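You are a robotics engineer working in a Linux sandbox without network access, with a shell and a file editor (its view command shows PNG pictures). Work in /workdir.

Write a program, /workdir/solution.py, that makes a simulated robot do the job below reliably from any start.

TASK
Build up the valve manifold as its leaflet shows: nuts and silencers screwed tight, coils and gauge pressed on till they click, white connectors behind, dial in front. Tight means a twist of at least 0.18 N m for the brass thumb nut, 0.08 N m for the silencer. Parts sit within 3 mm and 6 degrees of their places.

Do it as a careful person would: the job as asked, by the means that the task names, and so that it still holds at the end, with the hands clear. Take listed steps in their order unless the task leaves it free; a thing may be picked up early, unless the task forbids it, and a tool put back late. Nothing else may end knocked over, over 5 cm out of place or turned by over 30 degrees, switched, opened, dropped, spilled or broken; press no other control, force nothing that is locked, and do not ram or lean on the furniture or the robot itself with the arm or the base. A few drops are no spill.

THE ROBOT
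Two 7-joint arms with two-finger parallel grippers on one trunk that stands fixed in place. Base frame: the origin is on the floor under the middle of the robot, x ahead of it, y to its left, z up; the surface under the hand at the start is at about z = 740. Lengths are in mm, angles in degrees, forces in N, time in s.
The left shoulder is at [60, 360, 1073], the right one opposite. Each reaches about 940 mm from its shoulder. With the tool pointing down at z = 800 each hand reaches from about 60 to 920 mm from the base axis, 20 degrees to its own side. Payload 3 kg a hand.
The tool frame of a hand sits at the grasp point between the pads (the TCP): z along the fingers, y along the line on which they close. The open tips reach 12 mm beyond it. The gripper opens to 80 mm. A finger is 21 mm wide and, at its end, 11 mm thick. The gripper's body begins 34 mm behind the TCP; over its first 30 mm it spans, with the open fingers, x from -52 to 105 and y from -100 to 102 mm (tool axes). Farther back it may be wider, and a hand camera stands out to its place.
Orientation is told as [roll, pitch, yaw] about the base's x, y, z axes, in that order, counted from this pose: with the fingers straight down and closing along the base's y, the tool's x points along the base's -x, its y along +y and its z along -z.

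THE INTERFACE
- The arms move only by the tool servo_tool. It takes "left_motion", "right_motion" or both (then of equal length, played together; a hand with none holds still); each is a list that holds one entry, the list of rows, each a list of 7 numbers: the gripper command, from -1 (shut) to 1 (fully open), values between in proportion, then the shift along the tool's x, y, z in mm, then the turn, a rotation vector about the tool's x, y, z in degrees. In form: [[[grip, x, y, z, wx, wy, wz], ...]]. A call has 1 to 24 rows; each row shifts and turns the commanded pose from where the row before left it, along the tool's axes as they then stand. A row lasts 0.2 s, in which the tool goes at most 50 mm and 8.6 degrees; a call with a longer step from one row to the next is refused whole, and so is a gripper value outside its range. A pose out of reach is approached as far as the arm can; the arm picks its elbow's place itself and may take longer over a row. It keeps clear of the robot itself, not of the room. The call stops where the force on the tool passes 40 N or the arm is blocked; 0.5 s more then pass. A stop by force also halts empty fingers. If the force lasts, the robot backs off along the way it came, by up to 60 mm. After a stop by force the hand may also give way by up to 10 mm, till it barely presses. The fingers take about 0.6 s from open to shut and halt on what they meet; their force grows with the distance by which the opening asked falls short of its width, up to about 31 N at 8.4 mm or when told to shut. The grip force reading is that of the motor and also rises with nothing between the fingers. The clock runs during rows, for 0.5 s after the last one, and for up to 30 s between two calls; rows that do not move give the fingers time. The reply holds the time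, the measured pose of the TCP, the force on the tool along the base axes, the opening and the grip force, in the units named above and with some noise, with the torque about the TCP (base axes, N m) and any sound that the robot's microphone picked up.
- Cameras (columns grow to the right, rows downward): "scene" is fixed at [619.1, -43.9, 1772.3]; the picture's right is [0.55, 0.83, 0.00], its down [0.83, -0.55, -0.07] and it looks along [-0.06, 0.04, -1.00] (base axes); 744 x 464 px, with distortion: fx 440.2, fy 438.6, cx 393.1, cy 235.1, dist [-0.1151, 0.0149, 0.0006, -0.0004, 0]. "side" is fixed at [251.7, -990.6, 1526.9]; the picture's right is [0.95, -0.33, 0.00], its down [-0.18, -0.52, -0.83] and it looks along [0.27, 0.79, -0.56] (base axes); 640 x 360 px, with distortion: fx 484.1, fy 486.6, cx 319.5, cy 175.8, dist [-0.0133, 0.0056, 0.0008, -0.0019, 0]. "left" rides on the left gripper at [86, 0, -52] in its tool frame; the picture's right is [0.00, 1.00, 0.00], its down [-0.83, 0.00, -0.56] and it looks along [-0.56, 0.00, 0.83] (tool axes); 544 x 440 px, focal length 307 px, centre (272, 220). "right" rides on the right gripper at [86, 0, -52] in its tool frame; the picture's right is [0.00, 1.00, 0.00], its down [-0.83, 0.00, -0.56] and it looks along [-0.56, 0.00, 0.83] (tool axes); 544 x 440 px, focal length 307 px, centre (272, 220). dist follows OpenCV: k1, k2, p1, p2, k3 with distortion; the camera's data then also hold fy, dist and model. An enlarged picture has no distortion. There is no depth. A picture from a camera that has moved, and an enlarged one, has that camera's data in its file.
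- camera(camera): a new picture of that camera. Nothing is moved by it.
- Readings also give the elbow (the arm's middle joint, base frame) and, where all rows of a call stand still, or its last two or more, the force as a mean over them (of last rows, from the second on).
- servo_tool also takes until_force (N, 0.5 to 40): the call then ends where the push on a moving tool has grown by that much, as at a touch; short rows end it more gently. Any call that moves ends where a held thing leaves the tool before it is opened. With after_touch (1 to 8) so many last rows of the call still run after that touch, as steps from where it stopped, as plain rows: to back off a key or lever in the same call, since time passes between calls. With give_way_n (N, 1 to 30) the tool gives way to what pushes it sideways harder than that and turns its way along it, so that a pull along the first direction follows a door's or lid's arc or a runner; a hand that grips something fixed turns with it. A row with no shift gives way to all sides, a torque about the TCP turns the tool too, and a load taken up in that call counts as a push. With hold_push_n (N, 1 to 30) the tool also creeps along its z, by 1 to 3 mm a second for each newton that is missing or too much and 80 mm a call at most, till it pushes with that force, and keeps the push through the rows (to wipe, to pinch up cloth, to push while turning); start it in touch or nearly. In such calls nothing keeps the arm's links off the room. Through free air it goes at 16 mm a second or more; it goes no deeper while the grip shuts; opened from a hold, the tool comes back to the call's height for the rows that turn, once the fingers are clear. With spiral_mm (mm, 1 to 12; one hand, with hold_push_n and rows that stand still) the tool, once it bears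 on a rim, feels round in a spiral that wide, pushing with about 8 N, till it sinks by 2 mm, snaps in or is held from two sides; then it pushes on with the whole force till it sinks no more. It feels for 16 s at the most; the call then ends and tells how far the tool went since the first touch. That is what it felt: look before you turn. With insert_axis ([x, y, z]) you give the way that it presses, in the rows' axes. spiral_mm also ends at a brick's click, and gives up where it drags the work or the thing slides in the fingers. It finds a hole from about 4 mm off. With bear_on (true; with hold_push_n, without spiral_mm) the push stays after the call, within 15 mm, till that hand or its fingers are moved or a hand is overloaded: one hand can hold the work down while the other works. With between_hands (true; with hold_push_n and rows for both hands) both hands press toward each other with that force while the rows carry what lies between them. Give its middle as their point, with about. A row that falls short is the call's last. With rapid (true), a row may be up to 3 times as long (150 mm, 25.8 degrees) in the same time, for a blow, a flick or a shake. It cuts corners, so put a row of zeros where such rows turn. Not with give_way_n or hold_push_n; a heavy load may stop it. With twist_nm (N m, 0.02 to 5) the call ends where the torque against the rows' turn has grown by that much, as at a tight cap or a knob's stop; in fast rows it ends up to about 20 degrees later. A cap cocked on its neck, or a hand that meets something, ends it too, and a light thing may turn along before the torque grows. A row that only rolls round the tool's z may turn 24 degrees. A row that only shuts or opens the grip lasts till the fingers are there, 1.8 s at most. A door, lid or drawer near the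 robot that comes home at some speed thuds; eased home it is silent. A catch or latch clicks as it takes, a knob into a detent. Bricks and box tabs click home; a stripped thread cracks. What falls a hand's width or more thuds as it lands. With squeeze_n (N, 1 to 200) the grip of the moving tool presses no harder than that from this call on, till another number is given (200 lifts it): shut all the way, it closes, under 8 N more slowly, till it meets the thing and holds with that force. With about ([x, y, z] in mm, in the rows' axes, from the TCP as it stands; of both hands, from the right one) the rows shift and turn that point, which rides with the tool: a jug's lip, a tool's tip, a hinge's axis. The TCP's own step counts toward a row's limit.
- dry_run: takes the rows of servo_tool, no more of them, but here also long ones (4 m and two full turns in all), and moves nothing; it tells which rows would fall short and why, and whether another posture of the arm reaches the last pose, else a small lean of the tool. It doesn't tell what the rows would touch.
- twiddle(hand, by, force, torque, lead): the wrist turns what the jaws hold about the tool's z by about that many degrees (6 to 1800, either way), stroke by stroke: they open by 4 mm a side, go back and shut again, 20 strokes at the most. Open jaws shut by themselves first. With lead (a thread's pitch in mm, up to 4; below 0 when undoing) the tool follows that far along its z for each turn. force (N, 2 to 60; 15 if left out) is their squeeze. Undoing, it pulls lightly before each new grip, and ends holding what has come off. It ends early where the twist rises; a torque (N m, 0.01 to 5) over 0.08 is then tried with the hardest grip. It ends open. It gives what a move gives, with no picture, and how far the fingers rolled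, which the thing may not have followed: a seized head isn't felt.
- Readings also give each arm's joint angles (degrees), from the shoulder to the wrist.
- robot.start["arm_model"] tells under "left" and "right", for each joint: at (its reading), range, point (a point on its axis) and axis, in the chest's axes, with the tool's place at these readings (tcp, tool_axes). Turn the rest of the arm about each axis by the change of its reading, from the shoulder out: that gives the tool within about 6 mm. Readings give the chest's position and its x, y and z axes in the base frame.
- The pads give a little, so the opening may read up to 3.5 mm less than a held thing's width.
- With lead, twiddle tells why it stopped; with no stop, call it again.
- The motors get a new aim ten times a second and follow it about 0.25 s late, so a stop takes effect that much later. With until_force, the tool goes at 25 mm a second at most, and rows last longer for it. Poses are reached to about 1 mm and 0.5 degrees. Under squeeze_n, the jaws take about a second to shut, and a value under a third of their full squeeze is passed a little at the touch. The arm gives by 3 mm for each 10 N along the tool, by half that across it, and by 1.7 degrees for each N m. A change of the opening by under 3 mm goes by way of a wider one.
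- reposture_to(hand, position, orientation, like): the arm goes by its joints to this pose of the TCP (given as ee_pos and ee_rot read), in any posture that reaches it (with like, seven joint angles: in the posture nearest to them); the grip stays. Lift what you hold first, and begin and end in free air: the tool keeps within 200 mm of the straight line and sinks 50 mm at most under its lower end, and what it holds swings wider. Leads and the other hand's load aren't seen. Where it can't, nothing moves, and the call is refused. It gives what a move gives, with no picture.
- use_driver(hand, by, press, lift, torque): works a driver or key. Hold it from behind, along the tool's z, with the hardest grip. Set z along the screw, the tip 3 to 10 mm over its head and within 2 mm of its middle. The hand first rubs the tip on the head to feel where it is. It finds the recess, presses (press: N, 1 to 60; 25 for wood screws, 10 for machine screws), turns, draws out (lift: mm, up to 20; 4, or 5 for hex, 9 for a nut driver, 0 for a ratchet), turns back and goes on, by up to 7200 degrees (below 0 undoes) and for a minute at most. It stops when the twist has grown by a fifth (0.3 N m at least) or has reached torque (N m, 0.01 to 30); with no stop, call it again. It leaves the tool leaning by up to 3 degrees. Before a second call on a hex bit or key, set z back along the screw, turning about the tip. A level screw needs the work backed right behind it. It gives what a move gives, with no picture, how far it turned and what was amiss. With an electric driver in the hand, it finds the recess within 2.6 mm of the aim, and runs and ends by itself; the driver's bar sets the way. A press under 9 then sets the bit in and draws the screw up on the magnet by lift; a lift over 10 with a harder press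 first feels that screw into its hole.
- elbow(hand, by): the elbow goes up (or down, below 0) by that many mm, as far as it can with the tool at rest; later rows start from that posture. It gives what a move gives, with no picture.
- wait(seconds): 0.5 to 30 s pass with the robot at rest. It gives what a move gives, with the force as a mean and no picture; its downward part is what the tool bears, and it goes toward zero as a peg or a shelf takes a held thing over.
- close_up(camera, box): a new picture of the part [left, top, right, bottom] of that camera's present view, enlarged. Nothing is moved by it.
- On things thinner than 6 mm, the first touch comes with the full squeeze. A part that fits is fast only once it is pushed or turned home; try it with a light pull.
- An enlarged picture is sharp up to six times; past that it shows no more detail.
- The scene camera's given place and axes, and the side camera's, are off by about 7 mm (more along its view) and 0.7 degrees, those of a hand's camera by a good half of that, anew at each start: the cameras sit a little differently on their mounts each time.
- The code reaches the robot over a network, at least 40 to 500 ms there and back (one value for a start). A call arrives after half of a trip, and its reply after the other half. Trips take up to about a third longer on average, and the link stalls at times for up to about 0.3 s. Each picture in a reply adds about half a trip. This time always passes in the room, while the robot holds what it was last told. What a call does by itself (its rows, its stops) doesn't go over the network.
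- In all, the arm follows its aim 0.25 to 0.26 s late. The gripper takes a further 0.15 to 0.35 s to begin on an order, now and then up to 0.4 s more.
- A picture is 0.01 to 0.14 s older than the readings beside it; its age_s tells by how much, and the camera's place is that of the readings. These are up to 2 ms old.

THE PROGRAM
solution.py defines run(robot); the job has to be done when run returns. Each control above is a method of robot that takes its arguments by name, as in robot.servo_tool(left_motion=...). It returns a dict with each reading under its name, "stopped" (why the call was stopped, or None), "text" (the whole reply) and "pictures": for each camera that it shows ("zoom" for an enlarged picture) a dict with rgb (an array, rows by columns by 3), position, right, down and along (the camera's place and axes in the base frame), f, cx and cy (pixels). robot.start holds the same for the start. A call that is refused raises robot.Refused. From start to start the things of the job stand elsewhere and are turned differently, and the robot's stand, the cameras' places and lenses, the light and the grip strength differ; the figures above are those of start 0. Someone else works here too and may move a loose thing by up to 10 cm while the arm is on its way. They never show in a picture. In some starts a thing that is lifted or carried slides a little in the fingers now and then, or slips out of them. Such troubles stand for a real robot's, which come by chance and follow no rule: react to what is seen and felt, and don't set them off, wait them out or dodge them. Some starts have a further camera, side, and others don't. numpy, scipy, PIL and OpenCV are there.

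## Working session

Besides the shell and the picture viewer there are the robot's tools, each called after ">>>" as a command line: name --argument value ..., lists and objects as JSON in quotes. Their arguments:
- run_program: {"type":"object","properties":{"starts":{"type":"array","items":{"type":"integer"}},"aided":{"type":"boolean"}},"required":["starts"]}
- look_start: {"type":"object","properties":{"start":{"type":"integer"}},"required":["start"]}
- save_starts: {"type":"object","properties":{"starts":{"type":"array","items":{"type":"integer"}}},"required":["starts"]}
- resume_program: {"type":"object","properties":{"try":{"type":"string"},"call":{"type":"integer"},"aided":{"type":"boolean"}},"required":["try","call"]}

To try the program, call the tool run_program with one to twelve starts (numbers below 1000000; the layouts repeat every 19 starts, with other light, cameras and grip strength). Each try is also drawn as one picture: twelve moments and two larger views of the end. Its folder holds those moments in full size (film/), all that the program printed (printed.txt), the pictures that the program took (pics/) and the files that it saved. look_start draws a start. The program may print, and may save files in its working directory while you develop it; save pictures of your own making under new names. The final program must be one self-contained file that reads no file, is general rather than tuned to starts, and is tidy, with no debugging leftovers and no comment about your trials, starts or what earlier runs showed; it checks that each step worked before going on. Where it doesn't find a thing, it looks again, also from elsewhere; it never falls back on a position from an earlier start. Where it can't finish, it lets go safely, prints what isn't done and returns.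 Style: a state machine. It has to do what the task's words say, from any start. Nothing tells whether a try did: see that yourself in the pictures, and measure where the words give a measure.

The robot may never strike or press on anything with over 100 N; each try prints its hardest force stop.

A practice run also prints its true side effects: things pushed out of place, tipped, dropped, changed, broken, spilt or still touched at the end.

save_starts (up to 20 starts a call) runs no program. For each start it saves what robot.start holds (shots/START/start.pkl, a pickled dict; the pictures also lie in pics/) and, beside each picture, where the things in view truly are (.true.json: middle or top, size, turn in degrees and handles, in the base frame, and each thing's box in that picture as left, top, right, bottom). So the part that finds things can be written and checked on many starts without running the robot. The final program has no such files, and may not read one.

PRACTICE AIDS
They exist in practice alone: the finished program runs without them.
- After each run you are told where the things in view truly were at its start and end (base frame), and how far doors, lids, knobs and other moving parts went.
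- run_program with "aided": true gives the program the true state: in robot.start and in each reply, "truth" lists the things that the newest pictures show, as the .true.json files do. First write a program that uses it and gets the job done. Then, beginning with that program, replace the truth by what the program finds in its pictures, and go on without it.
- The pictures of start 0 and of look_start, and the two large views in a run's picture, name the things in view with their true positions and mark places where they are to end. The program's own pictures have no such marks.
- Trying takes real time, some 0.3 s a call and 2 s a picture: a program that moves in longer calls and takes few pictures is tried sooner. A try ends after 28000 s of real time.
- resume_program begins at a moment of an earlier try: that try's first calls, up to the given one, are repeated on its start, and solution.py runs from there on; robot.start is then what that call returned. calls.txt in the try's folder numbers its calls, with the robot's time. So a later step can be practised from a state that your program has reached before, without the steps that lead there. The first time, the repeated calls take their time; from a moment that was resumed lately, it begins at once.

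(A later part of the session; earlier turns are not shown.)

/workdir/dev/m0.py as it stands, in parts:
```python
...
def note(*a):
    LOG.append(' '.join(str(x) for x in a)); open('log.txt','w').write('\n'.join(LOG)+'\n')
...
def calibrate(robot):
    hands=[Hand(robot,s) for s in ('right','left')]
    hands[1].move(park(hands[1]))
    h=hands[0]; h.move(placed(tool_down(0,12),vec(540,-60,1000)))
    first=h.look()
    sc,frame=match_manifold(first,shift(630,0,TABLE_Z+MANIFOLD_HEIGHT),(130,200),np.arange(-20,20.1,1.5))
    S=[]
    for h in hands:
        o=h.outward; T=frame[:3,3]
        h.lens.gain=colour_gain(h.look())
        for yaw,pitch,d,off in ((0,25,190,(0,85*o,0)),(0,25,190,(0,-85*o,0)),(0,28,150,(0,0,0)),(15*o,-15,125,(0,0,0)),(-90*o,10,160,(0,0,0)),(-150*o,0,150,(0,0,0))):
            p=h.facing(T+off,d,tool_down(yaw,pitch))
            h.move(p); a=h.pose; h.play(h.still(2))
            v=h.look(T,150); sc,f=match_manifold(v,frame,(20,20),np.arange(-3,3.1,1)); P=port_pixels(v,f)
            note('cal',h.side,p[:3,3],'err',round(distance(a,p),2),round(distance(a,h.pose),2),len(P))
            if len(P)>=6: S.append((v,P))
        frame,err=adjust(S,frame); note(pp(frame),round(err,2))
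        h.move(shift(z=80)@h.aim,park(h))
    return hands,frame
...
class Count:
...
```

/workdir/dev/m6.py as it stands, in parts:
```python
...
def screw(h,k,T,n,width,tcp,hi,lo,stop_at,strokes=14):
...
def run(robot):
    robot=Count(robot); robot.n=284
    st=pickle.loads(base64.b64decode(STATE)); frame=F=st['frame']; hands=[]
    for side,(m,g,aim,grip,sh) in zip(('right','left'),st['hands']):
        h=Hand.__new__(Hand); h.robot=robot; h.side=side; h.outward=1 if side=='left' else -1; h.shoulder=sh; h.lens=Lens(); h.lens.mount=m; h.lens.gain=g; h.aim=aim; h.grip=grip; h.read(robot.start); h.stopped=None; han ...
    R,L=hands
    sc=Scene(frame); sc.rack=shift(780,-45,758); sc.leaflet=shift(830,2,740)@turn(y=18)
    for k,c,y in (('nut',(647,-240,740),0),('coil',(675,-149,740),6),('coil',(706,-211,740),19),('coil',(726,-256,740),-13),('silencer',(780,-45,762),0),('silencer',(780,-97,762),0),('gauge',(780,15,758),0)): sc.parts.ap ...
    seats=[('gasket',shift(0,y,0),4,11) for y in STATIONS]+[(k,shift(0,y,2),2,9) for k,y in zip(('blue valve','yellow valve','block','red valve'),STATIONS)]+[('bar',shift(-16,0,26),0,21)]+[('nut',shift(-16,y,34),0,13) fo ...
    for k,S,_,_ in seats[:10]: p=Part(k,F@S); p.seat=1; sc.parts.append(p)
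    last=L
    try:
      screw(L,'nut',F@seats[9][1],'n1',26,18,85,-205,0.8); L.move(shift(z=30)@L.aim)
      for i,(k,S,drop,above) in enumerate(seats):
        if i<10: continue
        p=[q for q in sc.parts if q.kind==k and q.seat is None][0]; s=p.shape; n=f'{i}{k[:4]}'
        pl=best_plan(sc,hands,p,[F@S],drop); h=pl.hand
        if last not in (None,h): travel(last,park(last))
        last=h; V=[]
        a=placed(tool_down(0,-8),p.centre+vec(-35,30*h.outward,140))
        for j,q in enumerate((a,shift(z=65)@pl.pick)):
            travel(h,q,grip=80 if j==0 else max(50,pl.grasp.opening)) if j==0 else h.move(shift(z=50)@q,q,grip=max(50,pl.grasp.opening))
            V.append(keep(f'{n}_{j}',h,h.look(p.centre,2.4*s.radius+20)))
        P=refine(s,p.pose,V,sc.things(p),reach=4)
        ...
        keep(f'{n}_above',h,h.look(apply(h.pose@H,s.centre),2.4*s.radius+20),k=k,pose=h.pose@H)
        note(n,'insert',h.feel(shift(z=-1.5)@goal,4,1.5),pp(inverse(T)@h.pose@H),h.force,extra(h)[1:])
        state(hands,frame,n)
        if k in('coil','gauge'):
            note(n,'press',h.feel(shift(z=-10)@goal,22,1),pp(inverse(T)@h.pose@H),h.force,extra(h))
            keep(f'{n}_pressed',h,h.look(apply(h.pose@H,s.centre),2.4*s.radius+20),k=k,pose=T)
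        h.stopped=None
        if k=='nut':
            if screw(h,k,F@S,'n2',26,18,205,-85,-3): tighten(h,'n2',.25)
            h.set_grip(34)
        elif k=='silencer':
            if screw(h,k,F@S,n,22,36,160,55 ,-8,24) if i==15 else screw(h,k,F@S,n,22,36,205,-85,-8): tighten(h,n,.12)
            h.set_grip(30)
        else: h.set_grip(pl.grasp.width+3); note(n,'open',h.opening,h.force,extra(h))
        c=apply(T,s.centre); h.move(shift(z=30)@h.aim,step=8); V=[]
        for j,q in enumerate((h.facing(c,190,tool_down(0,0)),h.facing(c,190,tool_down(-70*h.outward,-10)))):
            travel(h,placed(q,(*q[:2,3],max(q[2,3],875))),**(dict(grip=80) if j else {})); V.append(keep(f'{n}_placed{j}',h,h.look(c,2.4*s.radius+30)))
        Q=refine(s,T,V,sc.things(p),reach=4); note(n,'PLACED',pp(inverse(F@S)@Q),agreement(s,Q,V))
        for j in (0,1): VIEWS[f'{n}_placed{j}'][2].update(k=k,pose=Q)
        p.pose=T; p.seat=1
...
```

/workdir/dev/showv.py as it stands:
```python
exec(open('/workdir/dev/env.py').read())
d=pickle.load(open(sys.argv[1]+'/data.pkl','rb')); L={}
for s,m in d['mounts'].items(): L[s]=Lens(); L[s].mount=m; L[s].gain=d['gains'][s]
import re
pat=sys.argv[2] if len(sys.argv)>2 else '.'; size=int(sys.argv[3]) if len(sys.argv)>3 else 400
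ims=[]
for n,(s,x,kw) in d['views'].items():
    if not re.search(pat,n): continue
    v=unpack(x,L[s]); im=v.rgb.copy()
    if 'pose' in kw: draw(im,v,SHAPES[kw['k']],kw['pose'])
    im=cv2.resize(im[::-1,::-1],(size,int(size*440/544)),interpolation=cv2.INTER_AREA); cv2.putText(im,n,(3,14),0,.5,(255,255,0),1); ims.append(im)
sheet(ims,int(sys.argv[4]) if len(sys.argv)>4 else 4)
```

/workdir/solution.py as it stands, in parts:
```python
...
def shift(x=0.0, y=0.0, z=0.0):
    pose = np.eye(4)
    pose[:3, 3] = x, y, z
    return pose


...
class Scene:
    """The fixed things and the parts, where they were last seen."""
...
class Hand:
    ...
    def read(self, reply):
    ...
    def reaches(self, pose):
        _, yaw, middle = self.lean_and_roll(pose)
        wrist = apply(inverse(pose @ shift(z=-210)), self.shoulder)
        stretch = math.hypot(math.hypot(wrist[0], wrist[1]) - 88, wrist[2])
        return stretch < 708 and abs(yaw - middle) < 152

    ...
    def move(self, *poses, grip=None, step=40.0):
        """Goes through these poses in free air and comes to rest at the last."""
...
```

>>> resume_program --try "017_start38" --call 284

```text
start 38: the program crashed; ended at 832 s after 99 calls; force stops 3, the hardest at 50 N; side effects: none; picture: runs/019_start38/film.png
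truly, at the start (base frame, mm): valve gasket middle [546.0, 146.0, 744.0], turned -58.0 degrees; valve gasket middle [698.0, 265.0, 741.0], turned 84.0 degrees; valve gasket middle [566.0, 214.0, 741.0], turned 75.0 degrees; valve gasket middle [704.0, 112.0, 749.0], turned 69.0 degrees; blue valve middle [799.0, -282.0, 761.0], turned -97.0 degrees; yellow valve middle [797.0, -227.0, 761.0], turned -69.0 degrees; red valve middle [765.0, -159.0, 761.0], turned -88.0 degrees; blanking block middle [557.0, -259.0, 752.0], turned -101.0 degrees; clamp bar middle [680.0, 23.0, 744.0], turned 75.0 degrees; solenoid coil middle [675.0, -149.0, 752.0], turned -84.0 degrees; solenoid coil middle [706.0, -211.0, 752.0], turned -71.0 degrees; solenoid coil middle [726.0, -256.0, 752.0], turned -103.0 degrees; brass thumb nut middle [640.0, 200.0, 747.0], turned -79.0 degrees; silencer middle [780.0, -45.0, 773.0], turned 0.0 degrees; brass thumb nut middle [647.0, -240.0, 747.0], turned 33.0 degrees; silencer middle [780.0, -97.0, 773.0], turned 0.0 degrees
truly, at the end (base frame, mm): valve gasket middle [610.0, 56.0, 773.0], turned -90.0 degrees; valve gasket middle [698.0, 265.0, 741.0], turned 84.0 degrees; valve gasket middle [610.0, -17.0, 773.0], turned 90.0 degrees; valve gasket middle [610.0, -52.0, 773.0], turned 90.0 degrees; blue valve middle [610.0, 56.0, 796.0], turned -90.0 degrees; yellow valve middle [609.0, 20.0, 794.0], turned -90.0 degrees; red valve middle [609.0, -52.0, 796.0], turned -90.0 degrees; blanking block middle [610.0, -17.0, 786.0], turned -90.0 degrees; clamp bar middle [594.0, 1.0, 802.0], turned -90.0 degrees; solenoid coil middle [675.0, -149.0, 752.0], turned -84.0 degrees; solenoid coil middle [706.0, -211.0, 752.0], turned -71.0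 degrees; solenoid coil middle [726.0, -256.0, 752.0], turned -103.0 degrees; brass thumb nut middle [640.0, 200.0, 747.0], turned -79.0 degrees; silencer middle [780.0, -45.0, 773.0], turned 0.0 degrees; brass thumb nut middle [647.0, -240.0, 747.0], turned 33.0 degrees; silencer middle [780.0, -97.0, 773.0], turned 0.0 degrees
Traceback (most recent call last):
  File "solution.py", line 1026, in run
    screw(L,'nut',F@seats[9][1],'n1',26,18,85,-205,0.8); L.move(shift(z=30)@L.aim)
                                                         ~~~~~~^^^^^^^^^^^^^^^^^^^
  File "solution.py", line 679, in move
    raise Trouble(f"the {self.side} hand did not get to {goal[:3, 3].round()}")
<run_path>.Trouble: the left hand did not get to [594.  88. 857.]
```

```bash
cd /workdir; python - <<'E'
s=open('dev/m0.py').read()
s=s.replace("((0,25,190,(0,85*o,0)),(0,25,190,(0,-85*o,0)),(0,28,150,(0,0,0)),","((0,25,190,(0,85*o,0)),(0,10,190,(0,-85*o,0)),(0,20,150,(0,0,0)),")
s=s.replace("            h.move(p); a=h.pose;","            if not h.reaches(p): note('noreach'); continue\n            h.move(p); a=h.pose;")
open('dev/m0.py','w').write(s)
s=open('dev/m6.py').read()
a=s.index("    robot=Count(robot); robot.n"); b=s.index("    sc=Scene(frame)")
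s=s[:a]+"    robot=Count(robot); hands,frame=calibrate(robot); R,L=hands; F=frame\n"+s[b:]
s=s.replace("for k,c,y in (","for k,c,y in (('yellow valve',(797,-227,740),21),")
a=s.index("    seats=["); b=s.index("        p=[q for q")
s=s[:a]+"""    seats={5:('yellow valve',shift(0,18,0),2,9),11:('coil',shift(14,18,24),6,21),14:('gauge',shift(8,127,0),0,16),15:('silencer',shift(12,-170,0),0,13),10:('nut',shift(-16,-86,34),0,13)}
    last=None
    try:
      for i,(k,S,drop,above) in seats.items():
"""+s[b:]
s=s.replace("screw(h,k,F@S,n,22,36,160,55 ,-8,24) if i==15 else ","").replace("'n2',26,18,205,-85,-3)","'n2',26,18,205,-85,-6,16)")
open('dev/m6.py','w').write(s)
E
cat src/*.py dev/m0.py dev/m6.py > solution.py; python -c "import solution"
```

```text
(no output)
```

>>> run_program --starts '[38,57]'

```text
start 38: the program ran to its end; ended at 557 s after 291 calls; force stops 0; side effects: none; picture: runs/020_start38/film.png
truly, at the start (base frame, mm): valve gasket middle [546.0, 146.0, 744.0], turned -58.0 degrees; valve gasket middle [698.0, 265.0, 741.0], turned 84.0 degrees; valve gasket middle [566.0, 214.0, 741.0], turned 75.0 degrees; valve gasket middle [704.0, 112.0, 749.0], turned 69.0 degrees; blue valve middle [799.0, -282.0, 761.0], turned -97.0 degrees; yellow valve middle [797.0, -227.0, 761.0], turned -69.0 degrees; red valve middle [765.0, -159.0, 761.0], turned -88.0 degrees; blanking block middle [557.0, -259.0, 752.0], turned -101.0 degrees; clamp bar middle [680.0, 23.0, 744.0], turned 75.0 degrees; solenoid coil middle [675.0, -149.0, 752.0], turned -84.0 degrees; solenoid coil middle [706.0, -211.0, 752.0], turned -71.0 degrees; solenoid coil middle [726.0, -256.0, 752.0], turned -103.0 degrees; brass thumb nut middle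 [640.0, 200.0, 747.0], turned -79.0 degrees; silencer middle [780.0, -45.0, 773.0], turned 0.0 degrees; brass thumb nut middle [647.0, -240.0, 747.0], turned 33.0 degrees; silencer middle [780.0, -97.0, 773.0], turned 0.0 degrees
truly, at the end (base frame, mm): valve gasket middle [546.0, 146.0, 744.0], turned -58.0 degrees; valve gasket middle [698.0, 265.0, 741.0], turned 84.0 degrees; valve gasket middle [566.0, 214.0, 741.0], turned 75.0 degrees; valve gasket middle [704.0, 112.0, 749.0], turned 69.0 degrees; blue valve middle [799.0, -282.0, 761.0], turned -97.0 degrees; yellow valve middle [611.0, 21.0, 794.0], turned -90.0 degrees; red valve middle [765.0, -159.0, 761.0], turned -88.0 degrees; blanking block middle [557.0, -259.0, 752.0], turned -101.0 degrees; clamp bar middle [680.0, 23.0, 744.0], turned 75.0 degrees; solenoid coil middle [629.0, 22.0, 809.0], turned -90.0 degrees; solenoid coil middle [706.0, -211.0, 752.0], turned -71.0 degrees; solenoid coil middle [726.0, -256.0, 752.0], turned -103.0 degrees; brass thumb nut middle [640.0, 200.0, 747.0], turned -79.0 degrees; silencer middle [622.0, -168.0, 785.0], turned 4.0 degrees; brass thumb nut middle [594.0, -84.0, 814.0], turned 114.0 degrees; silencer middle [780.0, -97.0, 773.0], turned 0.0 degrees

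start 57: the program ran to its end; ended at 542 s after 307 calls; force stops 0; side effects: none; picture: runs/020_start57/film.png
truly, at the start (base frame, mm): valve gasket middle [546.0, 146.0, 744.0], turned -58.0 degrees; valve gasket middle [698.0, 265.0, 741.0], turned 84.0 degrees; valve gasket middle [566.0, 214.0, 741.0], turned 75.0 degrees; valve gasket middle [704.0, 112.0, 749.0], turned 69.0 degrees; blue valve middle [799.0, -282.0, 761.0], turned -97.0 degrees; yellow valve middle [797.0, -227.0, 761.0], turned -69.0 degrees; red valve middle [765.0, -159.0, 761.0], turned -88.0 degrees; blanking block middle [557.0, -259.0, 752.0], turned -101.0 degrees; clamp bar middle [680.0, 23.0, 744.0], turned 75.0 degrees; solenoid coil middle [675.0, -149.0, 752.0], turned -84.0 degrees; solenoid coil middle [706.0, -211.0, 752.0], turned -71.0 degrees; solenoid coil middle [726.0, -256.0, 752.0], turned -103.0 degrees; brass thumb nut middle [640.0, 200.0, 747.0], turned -79.0 degrees; silencer middle [780.0, -45.0, 773.0], turned 0.0 degrees; brass thumb nut middle [647.0, -240.0, 747.0], turned 33.0 degrees; silencer middle [780.0, -97.0, 773.0], turned 0.0 degrees
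truly, at the end (base frame, mm): valve gasket middle [546.0, 146.0, 744.0], turned -58.0 degrees; valve gasket middle [698.0, 265.0, 741.0], turned 84.0 degrees; valve gasket middle [566.0, 214.0, 741.0], turned 75.0 degrees; valve gasket middle [704.0, 112.0, 749.0], turned 69.0 degrees; blue valve middle [799.0, -282.0, 761.0], turned -97.0 degrees; yellow valve middle [609.0, 20.0, 794.0], turned -90.0 degrees; red valve middle [765.0, -159.0, 761.0], turned -88.0 degrees; blanking block middle [557.0, -259.0, 752.0], turned -101.0 degrees; clamp bar middle [680.0, 23.0, 744.0], turned 75.0 degrees; solenoid coil middle [627.0, 21.0, 809.0], turned -90.0 degrees; solenoid coil middle [706.0, -211.0, 752.0], turned -71.0 degrees; solenoid coil middle [726.0, -256.0, 752.0], turned -103.0 degrees; brass thumb nut middle [640.0, 200.0, 747.0], turned -79.0 degrees; silencer middle [622.0, -168.0, 785.0], turned 0.0 degrees; brass thumb nut middle [594.0, -84.0, 814.0], turned 107.0 degrees; silencer middle [780.0, -97.0, 773.0], turned 0.0 degrees
```

```bash
cd /workdir; tail -n +15 runs/020_start38/log.txt | grep -vE "STATE|^5yell|touch|lift|cost" | sed 's/stopped in row/row/; s/; the commanded pose.*//' | cut -c1-230;  python dev/showv.py runs/020_start38 '^(11|14|15).*(_1|held|above|side|pressed|placed1|_s0)$' 300 6
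```

```text
11coil fit d [-2.79 -0.19 -1.89] r[0.39 0.69 0.12] (0.5007512572783273, 1.0)
11coil grip 21.2 30.2 [-0.4 -0.1 -0.8] []
11coil inhand [ 0.61 -0.66  0.9 ] r[ 0.19  0.02 -0.09] (0.5737832343725857, 0.7692307692307693)
11coil insert True [ 0.14  0.76 17.28] r[-0.2  -0.2  -0.18] [ 0.2 -0.3  1.4] []
11coil press False [ 1.66  0.81 -1.51] r[0.   0.   0.42] [-5.5 -4.6 15.3] []
11coil open 25.2 [-0.1 -0.2 -0.5] []
11coil PLACED [0.44 1.13 0.22] r[-3.24  0.58  0.3 ] (0.5462315436275503, 1.0)
14gaug fit d [-0.1   0.67  2.  ] r[ 1.65  1.79 -0.03] (0.4696091401697615, 1.0)
14gaug grip 38.2 29.9 [-0.2  0.1 -0.3] []
14gaug inhand [ 1.5  -0.44  0.54] r[-0.59 -0.6   1.37] (0.5569840317351515, 0.7346938775510204)
14gaug insert True [-0.46 -0.34  1.  ] r[-0.1  -0.1   0.19] [0.9 0.9 1.2] []
14gaug press False [ 0.17 -0.04  0.05] r[-0.1  -0.6   0.19] [-2.4  2.7 21. ] ['heard: snap']
14gaug open 43.1 [0.  0.  0.9] []
14gaug PLACED [0.86 1.28 0.83] r[ 2.21 -0.81  1.51] (0.5038315978569353, 1.0)
15sile fit d [-0.6   0.95  1.4 ] r[0. 0. 0.] (0.2286099398744801, 1.0)
15sile grip 20.7 29.6 [-1.  -0.2  0.2] []
15sile inhand [-3.1   0.32  0.33] r[ 0.87  0.18 -0.22] (0.24184093111081922, 0.6463414634146342)
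15sile insert True [-0.47  0.13  6.49] r[ 0.1 -0.  -0.1] [-0.5 -1.   0.5] []
15sile stroke 0 total 0 z 3.7 0.11 t ['t: 331.8']
    290 21.5 10.3 [ 0.6  2.9 -3.9] [ 0.   -0.01  0.  ] []
15sile stroke 1 total 290 z 3.18 0.1 t ['t: 345.5']
    290 21.1 10.8 [0.2 1.2 0.5] [-0.03 -0.02 -0.04] []
15sile stroke 2 total 580 z 1.79 0.12 t ['t: 359.0']
    290 21.5 10.2 [-0.4  0.1 -0.3] [-0.03  0.04 -0.01] []
15sile stroke 3 total 870 z 2.44 0.09 t ['t: 372.5']
    209 21.2 10.4 [ 0.  -0.9 -1.3] [0.   0.01 0.02] ['row 13 (right hand): the torque grew by the amount asked
15sile hard 28.7 [-0.01 -0.01  0.03]
15sile tight -8.8 [-0.06 -0.03  0.13] [ 0.3 -0.6 -0.4] []
15sile PLACED [-0.38  0.75  2.45] r[ 1.59 -0.83 15.13] (0.20604197387130163, 1.0)
10nut fit d [-0.44  0.26 -0.1 ] r[0. 0. 0.] (0.5207145678179047, 1.0)
10nut grip 24.4 30.6 [-0.5  0.6 -0.2] []
10nut inhand [-1.2  -0.03 -0.66] r[-0.03  0.18 -0.49] (0.6868001089454294, 0.68)
10nut insert True [ 0.19 -0.15  6.48] r[-0.2  0.1  0.1] [ 0.6  0.9 -0.7] []
n2 stroke 0 total 0 z 6.11 0.64 t ['t: 432.6']
    290 24.3 12.1 [-2.  -2.5  1.6] [-0.05  0.08 -0.05] []
n2 stroke 1 total 290 z 5.22 0.63 t ['t: 446.2']
    290 24.8 10.7 [-3.9 -0.2  0. ] [ 0.04  0.03 -0.01] []
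n2 stroke 2 total 580 z 3.85 0.62 t ['t: 460.0']
    290 24.6 10.0 [-4.5 -2.   0. ] [ 0.   -0.06 -0.04] []
n2 stroke 3 total 871 z 3.42 0.63 t ['t: 474.0']
    290 25.1 10.4 [-2.1 -2.6 -0.6] [-0.03  0.01  0.  ] []
n2 stroke 4 total 1161 z 2.81 0.64 t ['t: 486.4']
    290 24.6 11.6 [1.4 6.5 0.4] [ 0.02 -0.01 -0.02] []
n2 stroke 5 total 1451 z 1.99 0.63 t ['t: 501.4']
    290 25.2 11.6 [ 2.8  2.1 -0.4] [ 0.   -0.04  0.03] []
n2 stroke 6 total 1742 z 1.38 0.61 t ['t: 515.3']
    290 24.6 11.6 [ 1.3  2.4 -0.1] [ 0.01 -0.03  0.  ] []
n2 stroke 7 total 2032 z 0.34 0.62 t ['t: 530.0']
    157 24.4 10.2 [0.2 0.6 0.2] [ 0.01 -0.03  0.02] ['row 9 (right hand): the torque grew by the amount asked
n2 hard 28.3 [0.   0.02 0.01]
n2 tight 43.0 [ 0.01 -0.02  0.14] [-0.5  1.3 -0.1] []
n2 tight 37.9 [0.01 0.01 0.27] [0.3 0.5 0.3] []
10nut PLACED [-0.11 -0.04 -0.08] r[  -1.36   -0.65 -149.9 ] (0.5698952807215467, 1.0)
```

View /tmp/a.png

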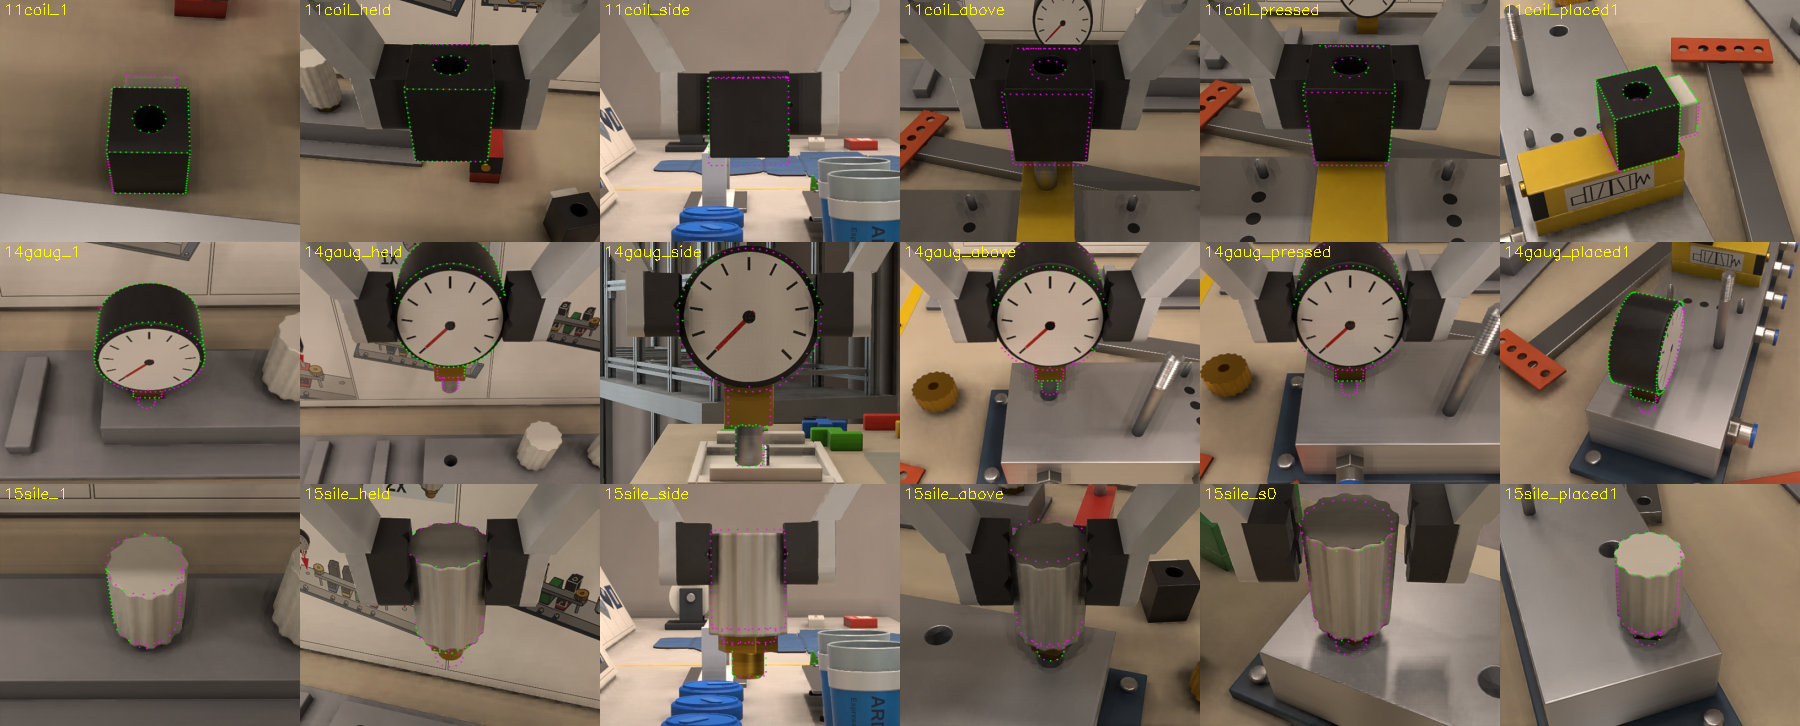

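```bash
cd /workdir; ls; wc -l src/* dev/*; cat src/10_base.py src/20_shapes.py
```

```text
dev
pics
runs
shots
solution.py
src
start0
truth.py
   95 src/10_base.py
  141 src/20_shapes.py
   80 src/30_view.py
   30 src/32_colour.py
   80 src/35_calib.py
  126 src/40_fit.py
   45 src/45_scene.py
  124 src/60_hand.py
  192 src/65_plan.py
   34 dev/ba.py
   41 dev/ba2.py
   58 dev/base0.py
    1 dev/cal0.npy
    1 dev/cal_left.npy
    1 dev/cal_right.npy
   19 dev/e1.py
   32 dev/e2.py
   40 dev/e3.py
   28 dev/e4.py
   43 dev/e5.py
   16 dev/e6.py
   30 dev/env.py
   10 dev/fake.py
   69 dev/m0.py
   26 dev/m1.py
   36 dev/m2.py
   12 dev/m3.py
   61 dev/m4.py
   10 dev/m5.py
   89 dev/m6.py
   18 dev/meas1.py
   19 dev/meas2.py
   15 dev/mont.py
    1 dev/mount_left.npy
    1 dev/mount_right.npy
   14 dev/rect.py
   12 dev/showv.py
   18 dev/t_cal.py
   12 dev/t_dim.py
   19 dev/util.py
 1699 total
"""Builds up the valve manifold as its leaflet shows.

Lengths are in mm, angles in degrees, forces in N. A pose is a 4 x 4 matrix in the
base frame unless its name says otherwise.
"""
import functools
import itertools
import math

import cv2
import numpy as np
from scipy.optimize import least_squares
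from scipy.spatial.transform import Rotation


class Trouble(Exception):
    """A step did not go as planned."""


# ---------------------------------------------------------------- poses

def vec(*values):
    return np.array(values, float)


def unit(v):
    return v / np.maximum(np.linalg.norm(v, axis=-1, keepdims=True), 1e-9)


def shift(x=0.0, y=0.0, z=0.0):
    pose = np.eye(4)
    pose[:3, 3] = x, y, z
    return pose


def turn(x=0.0, y=0.0, z=0.0):
    """The pose of a rotation vector."""
    pose = np.eye(4)
    pose[:3, :3] = cv2.Rodrigues(np.radians(vec(x, y, z)))[0]
    return pose


def inverse(pose):
    result = np.eye(4)
    result[:3, :3] = pose[:3, :3].T
    result[:3, 3] = -pose[:3, 3] @ pose[:3, :3]
    return result


def apply(pose, points):
    return np.asarray(points, float) @ pose[:3, :3].T + pose[:3, 3]


def rotation_vector(pose):
    return np.degrees(Rotation.from_matrix(pose[:3, :3]).as_rotvec())


def placed(pose, position):
    """The same orientation at another position."""
    result = pose.copy()
    result[:3, 3] = position
    return result


def swing(start, end):
    """The shortest rotation vector that takes one direction into another."""
    axis = np.cross(start, end)
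    return unit(axis) * math.degrees(math.atan2(np.linalg.norm(axis), np.dot(start, end)))


def angle_between(a, b):
    return math.degrees(math.acos(np.clip(unit(a) @ unit(b), -1, 1)))


def heading(direction):
    return math.degrees(math.atan2(direction[1], direction[0]))


def distance(a, b):
    return float(np.linalg.norm(a[:3, 3] - b[:3, 3]))


def twist(a, b):
    return float(np.linalg.norm(rotation_vector(inverse(a) @ b)))


UP = vec(0, 0, 1)
DOWN = turn(y=180)


def tool_down(yaw=0.0, pitch=0.0):
    """A hand pointing down; a positive pitch makes its camera look down more steeply."""
    return turn(z=yaw) @ turn(y=pitch) @ DOWN


# ---------------------------------------------------------------- shapes

class Solid:
    """A convex prism: an outline drawn up from one height to another in its own frame."""

    def __init__(self, outline, low, high, colour, frame=None):
        frame = np.eye(4) if frame is None else frame
        outline = np.array(outline, float)
        sides = np.roll(outline, -1, axis=0) - outline
        walls = unit(np.stack([sides[:, 1], -sides[:, 0], np.zeros(len(sides))], axis=1))
        self.colour, self.is_round = colour, len(outline) > 8
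        self.bottom, self.top = (apply(frame, np.c_[outline, np.full(len(outline), z)]) for z in (low, high))
        self.corners = np.concatenate([self.bottom, self.top])
        self.normals = np.concatenate([walls, [-UP, UP]]) @ frame[:3, :3].T
        self.offsets = (self.corners @ self.normals.T).max(axis=0)
        self.centre = self.corners.mean(axis=0)
        self.radius = np.linalg.norm(self.corners - self.centre, axis=1).max()

    def edges(self):
        """Start, end, the normals of both faces, and whether the faces blend."""
        count = len(self.bottom)
        for k in range(count):
            following = (k + 1) % count
            yield self.bottom[k], self.bottom[following], self.normals[k], self.normals[-2], False
            yield self.top[k], self.top[following], self.normals[k], self.normals[-1], False
            yield self.bottom[k], self.top[k], self.normals[k], self.normals[k - 1], self.is_round

    def gap(self, points):
        """Roughly the distance of points from the solid, negative inside it."""
        return (points @ self.normals.T - self.offsets).max(axis=-1)

    def hides(self, points, eye, grow):
        """Whether the solid, grown by that much, stands between the points and the eye."""
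        ahead = points @ self.normals.T - self.offsets - grow
        rate = (eye - points) @ self.normals.T
        crossing = -ahead / np.where(abs(rate) < 1e-9, 1e-9, rate)
        enter = np.where(rate < 0, crossing, 0).max(axis=1)
        leave = np.where(rate >= 0, crossing, 1).min(axis=1)
        return np.maximum(enter, 0) < np.minimum(leave, 1)

    def skin(self, spacing):
        """Points that cover the solid's surface."""
        def between(a, b):
            count = math.ceil(np.linalg.norm(b - a, axis=-1).max() / spacing) + 1
            return np.linspace(a, b, count).reshape(-1, 3)

        rings = [np.concatenate([between(a, b) for a, b in zip(ring, np.roll(ring, -1, axis=0))])
                 for ring in (self.bottom, self.top)]
        points = np.concatenate([between(*rings)] + [between(ring, ring * 0 + ring.mean(0)) for ring in rings])
        cells = np.round(points / (0.75 * spacing)).astype(int)
        return np.concatenate([points[np.unique(cells, axis=0, return_index=True)[1]], self.corners])


def box(xs, ys, zs, colour=None):
    return Solid([(xs[0], ys[0]), (xs[1], ys[0]), (xs[1], ys[1]), (xs[0], ys[1])], *zs, colour)


def rod(radius, zs, colour=None, frame=None, sides=24):
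    angles = (np.arange(sides) + 0.5) * 2 * math.pi / sides
    return Solid(radius * np.c_[np.cos(angles), np.sin(angles)], *zs, colour, frame)


class Shape:
    """Solids with round holes drawn on their faces, and points along all their edges."""

    def __init__(self, solids, holes=(), spacing=2.0):
        self.solids = solids
        self.corners = np.concatenate([solid.corners for solid in solids])
        self.centre = (self.corners.min(axis=0) + self.corners.max(axis=0)) / 2
        self.radius = np.linalg.norm(self.corners - self.centre, axis=1).max()
        self.skin = np.concatenate([solid.skin(1.5 * spacing) for solid in solids])
        marks = []
        for solid in solids:
            for start, end, first, second, blends in solid.edges():
                count = max(1, round(np.linalg.norm(end - start) / spacing))
                for share in (np.arange(count) + 0.5) / count:
                    marks.append((start + share * (end - start), unit(end - start), first, second,
                                  unit(first + second), blends, False, solid.colour))
        for frame, radius in holes:
            for angle in np.arange(0, 360, 30):
                rim = frame @ turn(z=angle) @ shift(radius)
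                marks.append((rim[:3, 3], rim[:3, 1], rim[:3, 2], rim[:3, 2],
                              -rim[:3, 0], False, True, solids[0].colour))
        (self.points, self.tangents, self.first, self.second,
         self.outward, self.blends, self.is_hole, self.colours) = map(np.array, zip(*marks))

    def gap(self, points):
        return np.min([solid.gap(points) for solid in self.solids], axis=0)


def bores(radius, places, low, high):
    """Both mouths of upright holes through a part."""
    return [(frame, radius) for x, y in places for frame in (shift(x, y, high), shift(x, y, low) @ DOWN)]


def valve_shape(colour):
    return Shape([box((-28, 28), (-10, 10), (0, 24), colour), rod(4, (24, 43), "steel", shift(ARMATURE_X), 12)])


TABLE_Z = 740.0
MANIFOLD_HEIGHT = 32.0
ARMATURE_X = 14.0
STUD_X, STUD_Y = -16.0, 86.0
STATIONS = (54.0, 18.0, -18.0, -54.0)
PORTS = np.array([(x, y, 0) for y in STATIONS for x in (-10, 0, 10)], float)
PINS = np.array([(x, y, 0) for y in STATIONS for x in (-21, 21)], float)
SOCKETS = np.array([(8, 127, 0), (12, -124, 0), (12, -170, 0)], float)

RACK_HOLES = np.array([(0, 60, 0), (0, 0, 0), (0, -52, 0)], float)
RACK_HEIGHT = 18.0

MANIFOLD = Shape(
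    [box((-32, 32), (-192, 147), (-26, 0), "steel"), box((-36, 36), (-210, 165), (-32, -26), "black")]
    + [rod(3, (0, 45), "steel", shift(STUD_X, y), 8) for y in (-STUD_Y, STUD_Y)]
    + [rod(2, (0, 9), "steel", shift(*pin), 6) for pin in PINS]
    + [rod(6, (32, 46), "steel", shift(0, y, -15) @ turn(y=-90), 8) for y in STATIONS + (127,)], spacing=3)
RACK = Shape(
    [box((-20, 20), (-70, 80), (-15, 0), "steel"), box((-34, 34), (-70, 280), (-18, -15), "steel")]
    + [box((-24, 24), (y - 5, y + 5), (-15, -9), "steel") for y in (115, 165, 215, 265)], spacing=3)
LEAFLET = Shape([box((0, 60), (-275, 240), (0, 340), "white")], spacing=30)
LEAFLET_LEAN = 18.0

SHAPES = {
    "gasket": Shape([box((-28, 28), (-10, 10), (0, 2), "orange")],
                    bores(2.75, [(x, 0) for x in (-21, -10, 0, 10, 21)], 0, 2)),
    "blue valve": valve_shape("blue"),
    "yellow valve": valve_shape("yellow"),
    "red valve": valve_shape("red"),
    "block": Shape([box((-28, 28), (-10, 10), (0, 24), "green")]),
    "bar": Shape([box((-9, 9), (-97, 97), (0, 8), "steel")], bores(3.75, [(0, -STUD_Y), (0, STUD_Y)], 0, 8), 3.5),
    "nut": Shape([rod(12.7, (5, 15), "brass"), rod(8, (0, 5), "brass", sides=12)], bores(3.4, [(0, 0)], 0, 15)),
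    "coil": Shape([box((-11, 11), (-11, 11), (0, 24), "black"), box((11, 19), (-8, 8), (5, 20), "white")],
                  bores(4.6, [(0, 0)], 0, 24), 1.5),
    "silencer": Shape([rod(10.7, (4, 32), "white"), rod(8, (0, 4), "brass", sides=12),
                       rod(5, (-10, 0), "brass", sides=12)]),
    "gauge": Shape([rod(20, (-10, 10), "black", shift(z=30) @ turn(y=90), 32),
                    box((-6, 6), (-6, 6), (0, 11), "brass"), rod(4, (-12, 0), "steel", sides=12)],
                   [(shift(-10, 0, 30) @ turn(y=-90), 18.5)]),
}
```

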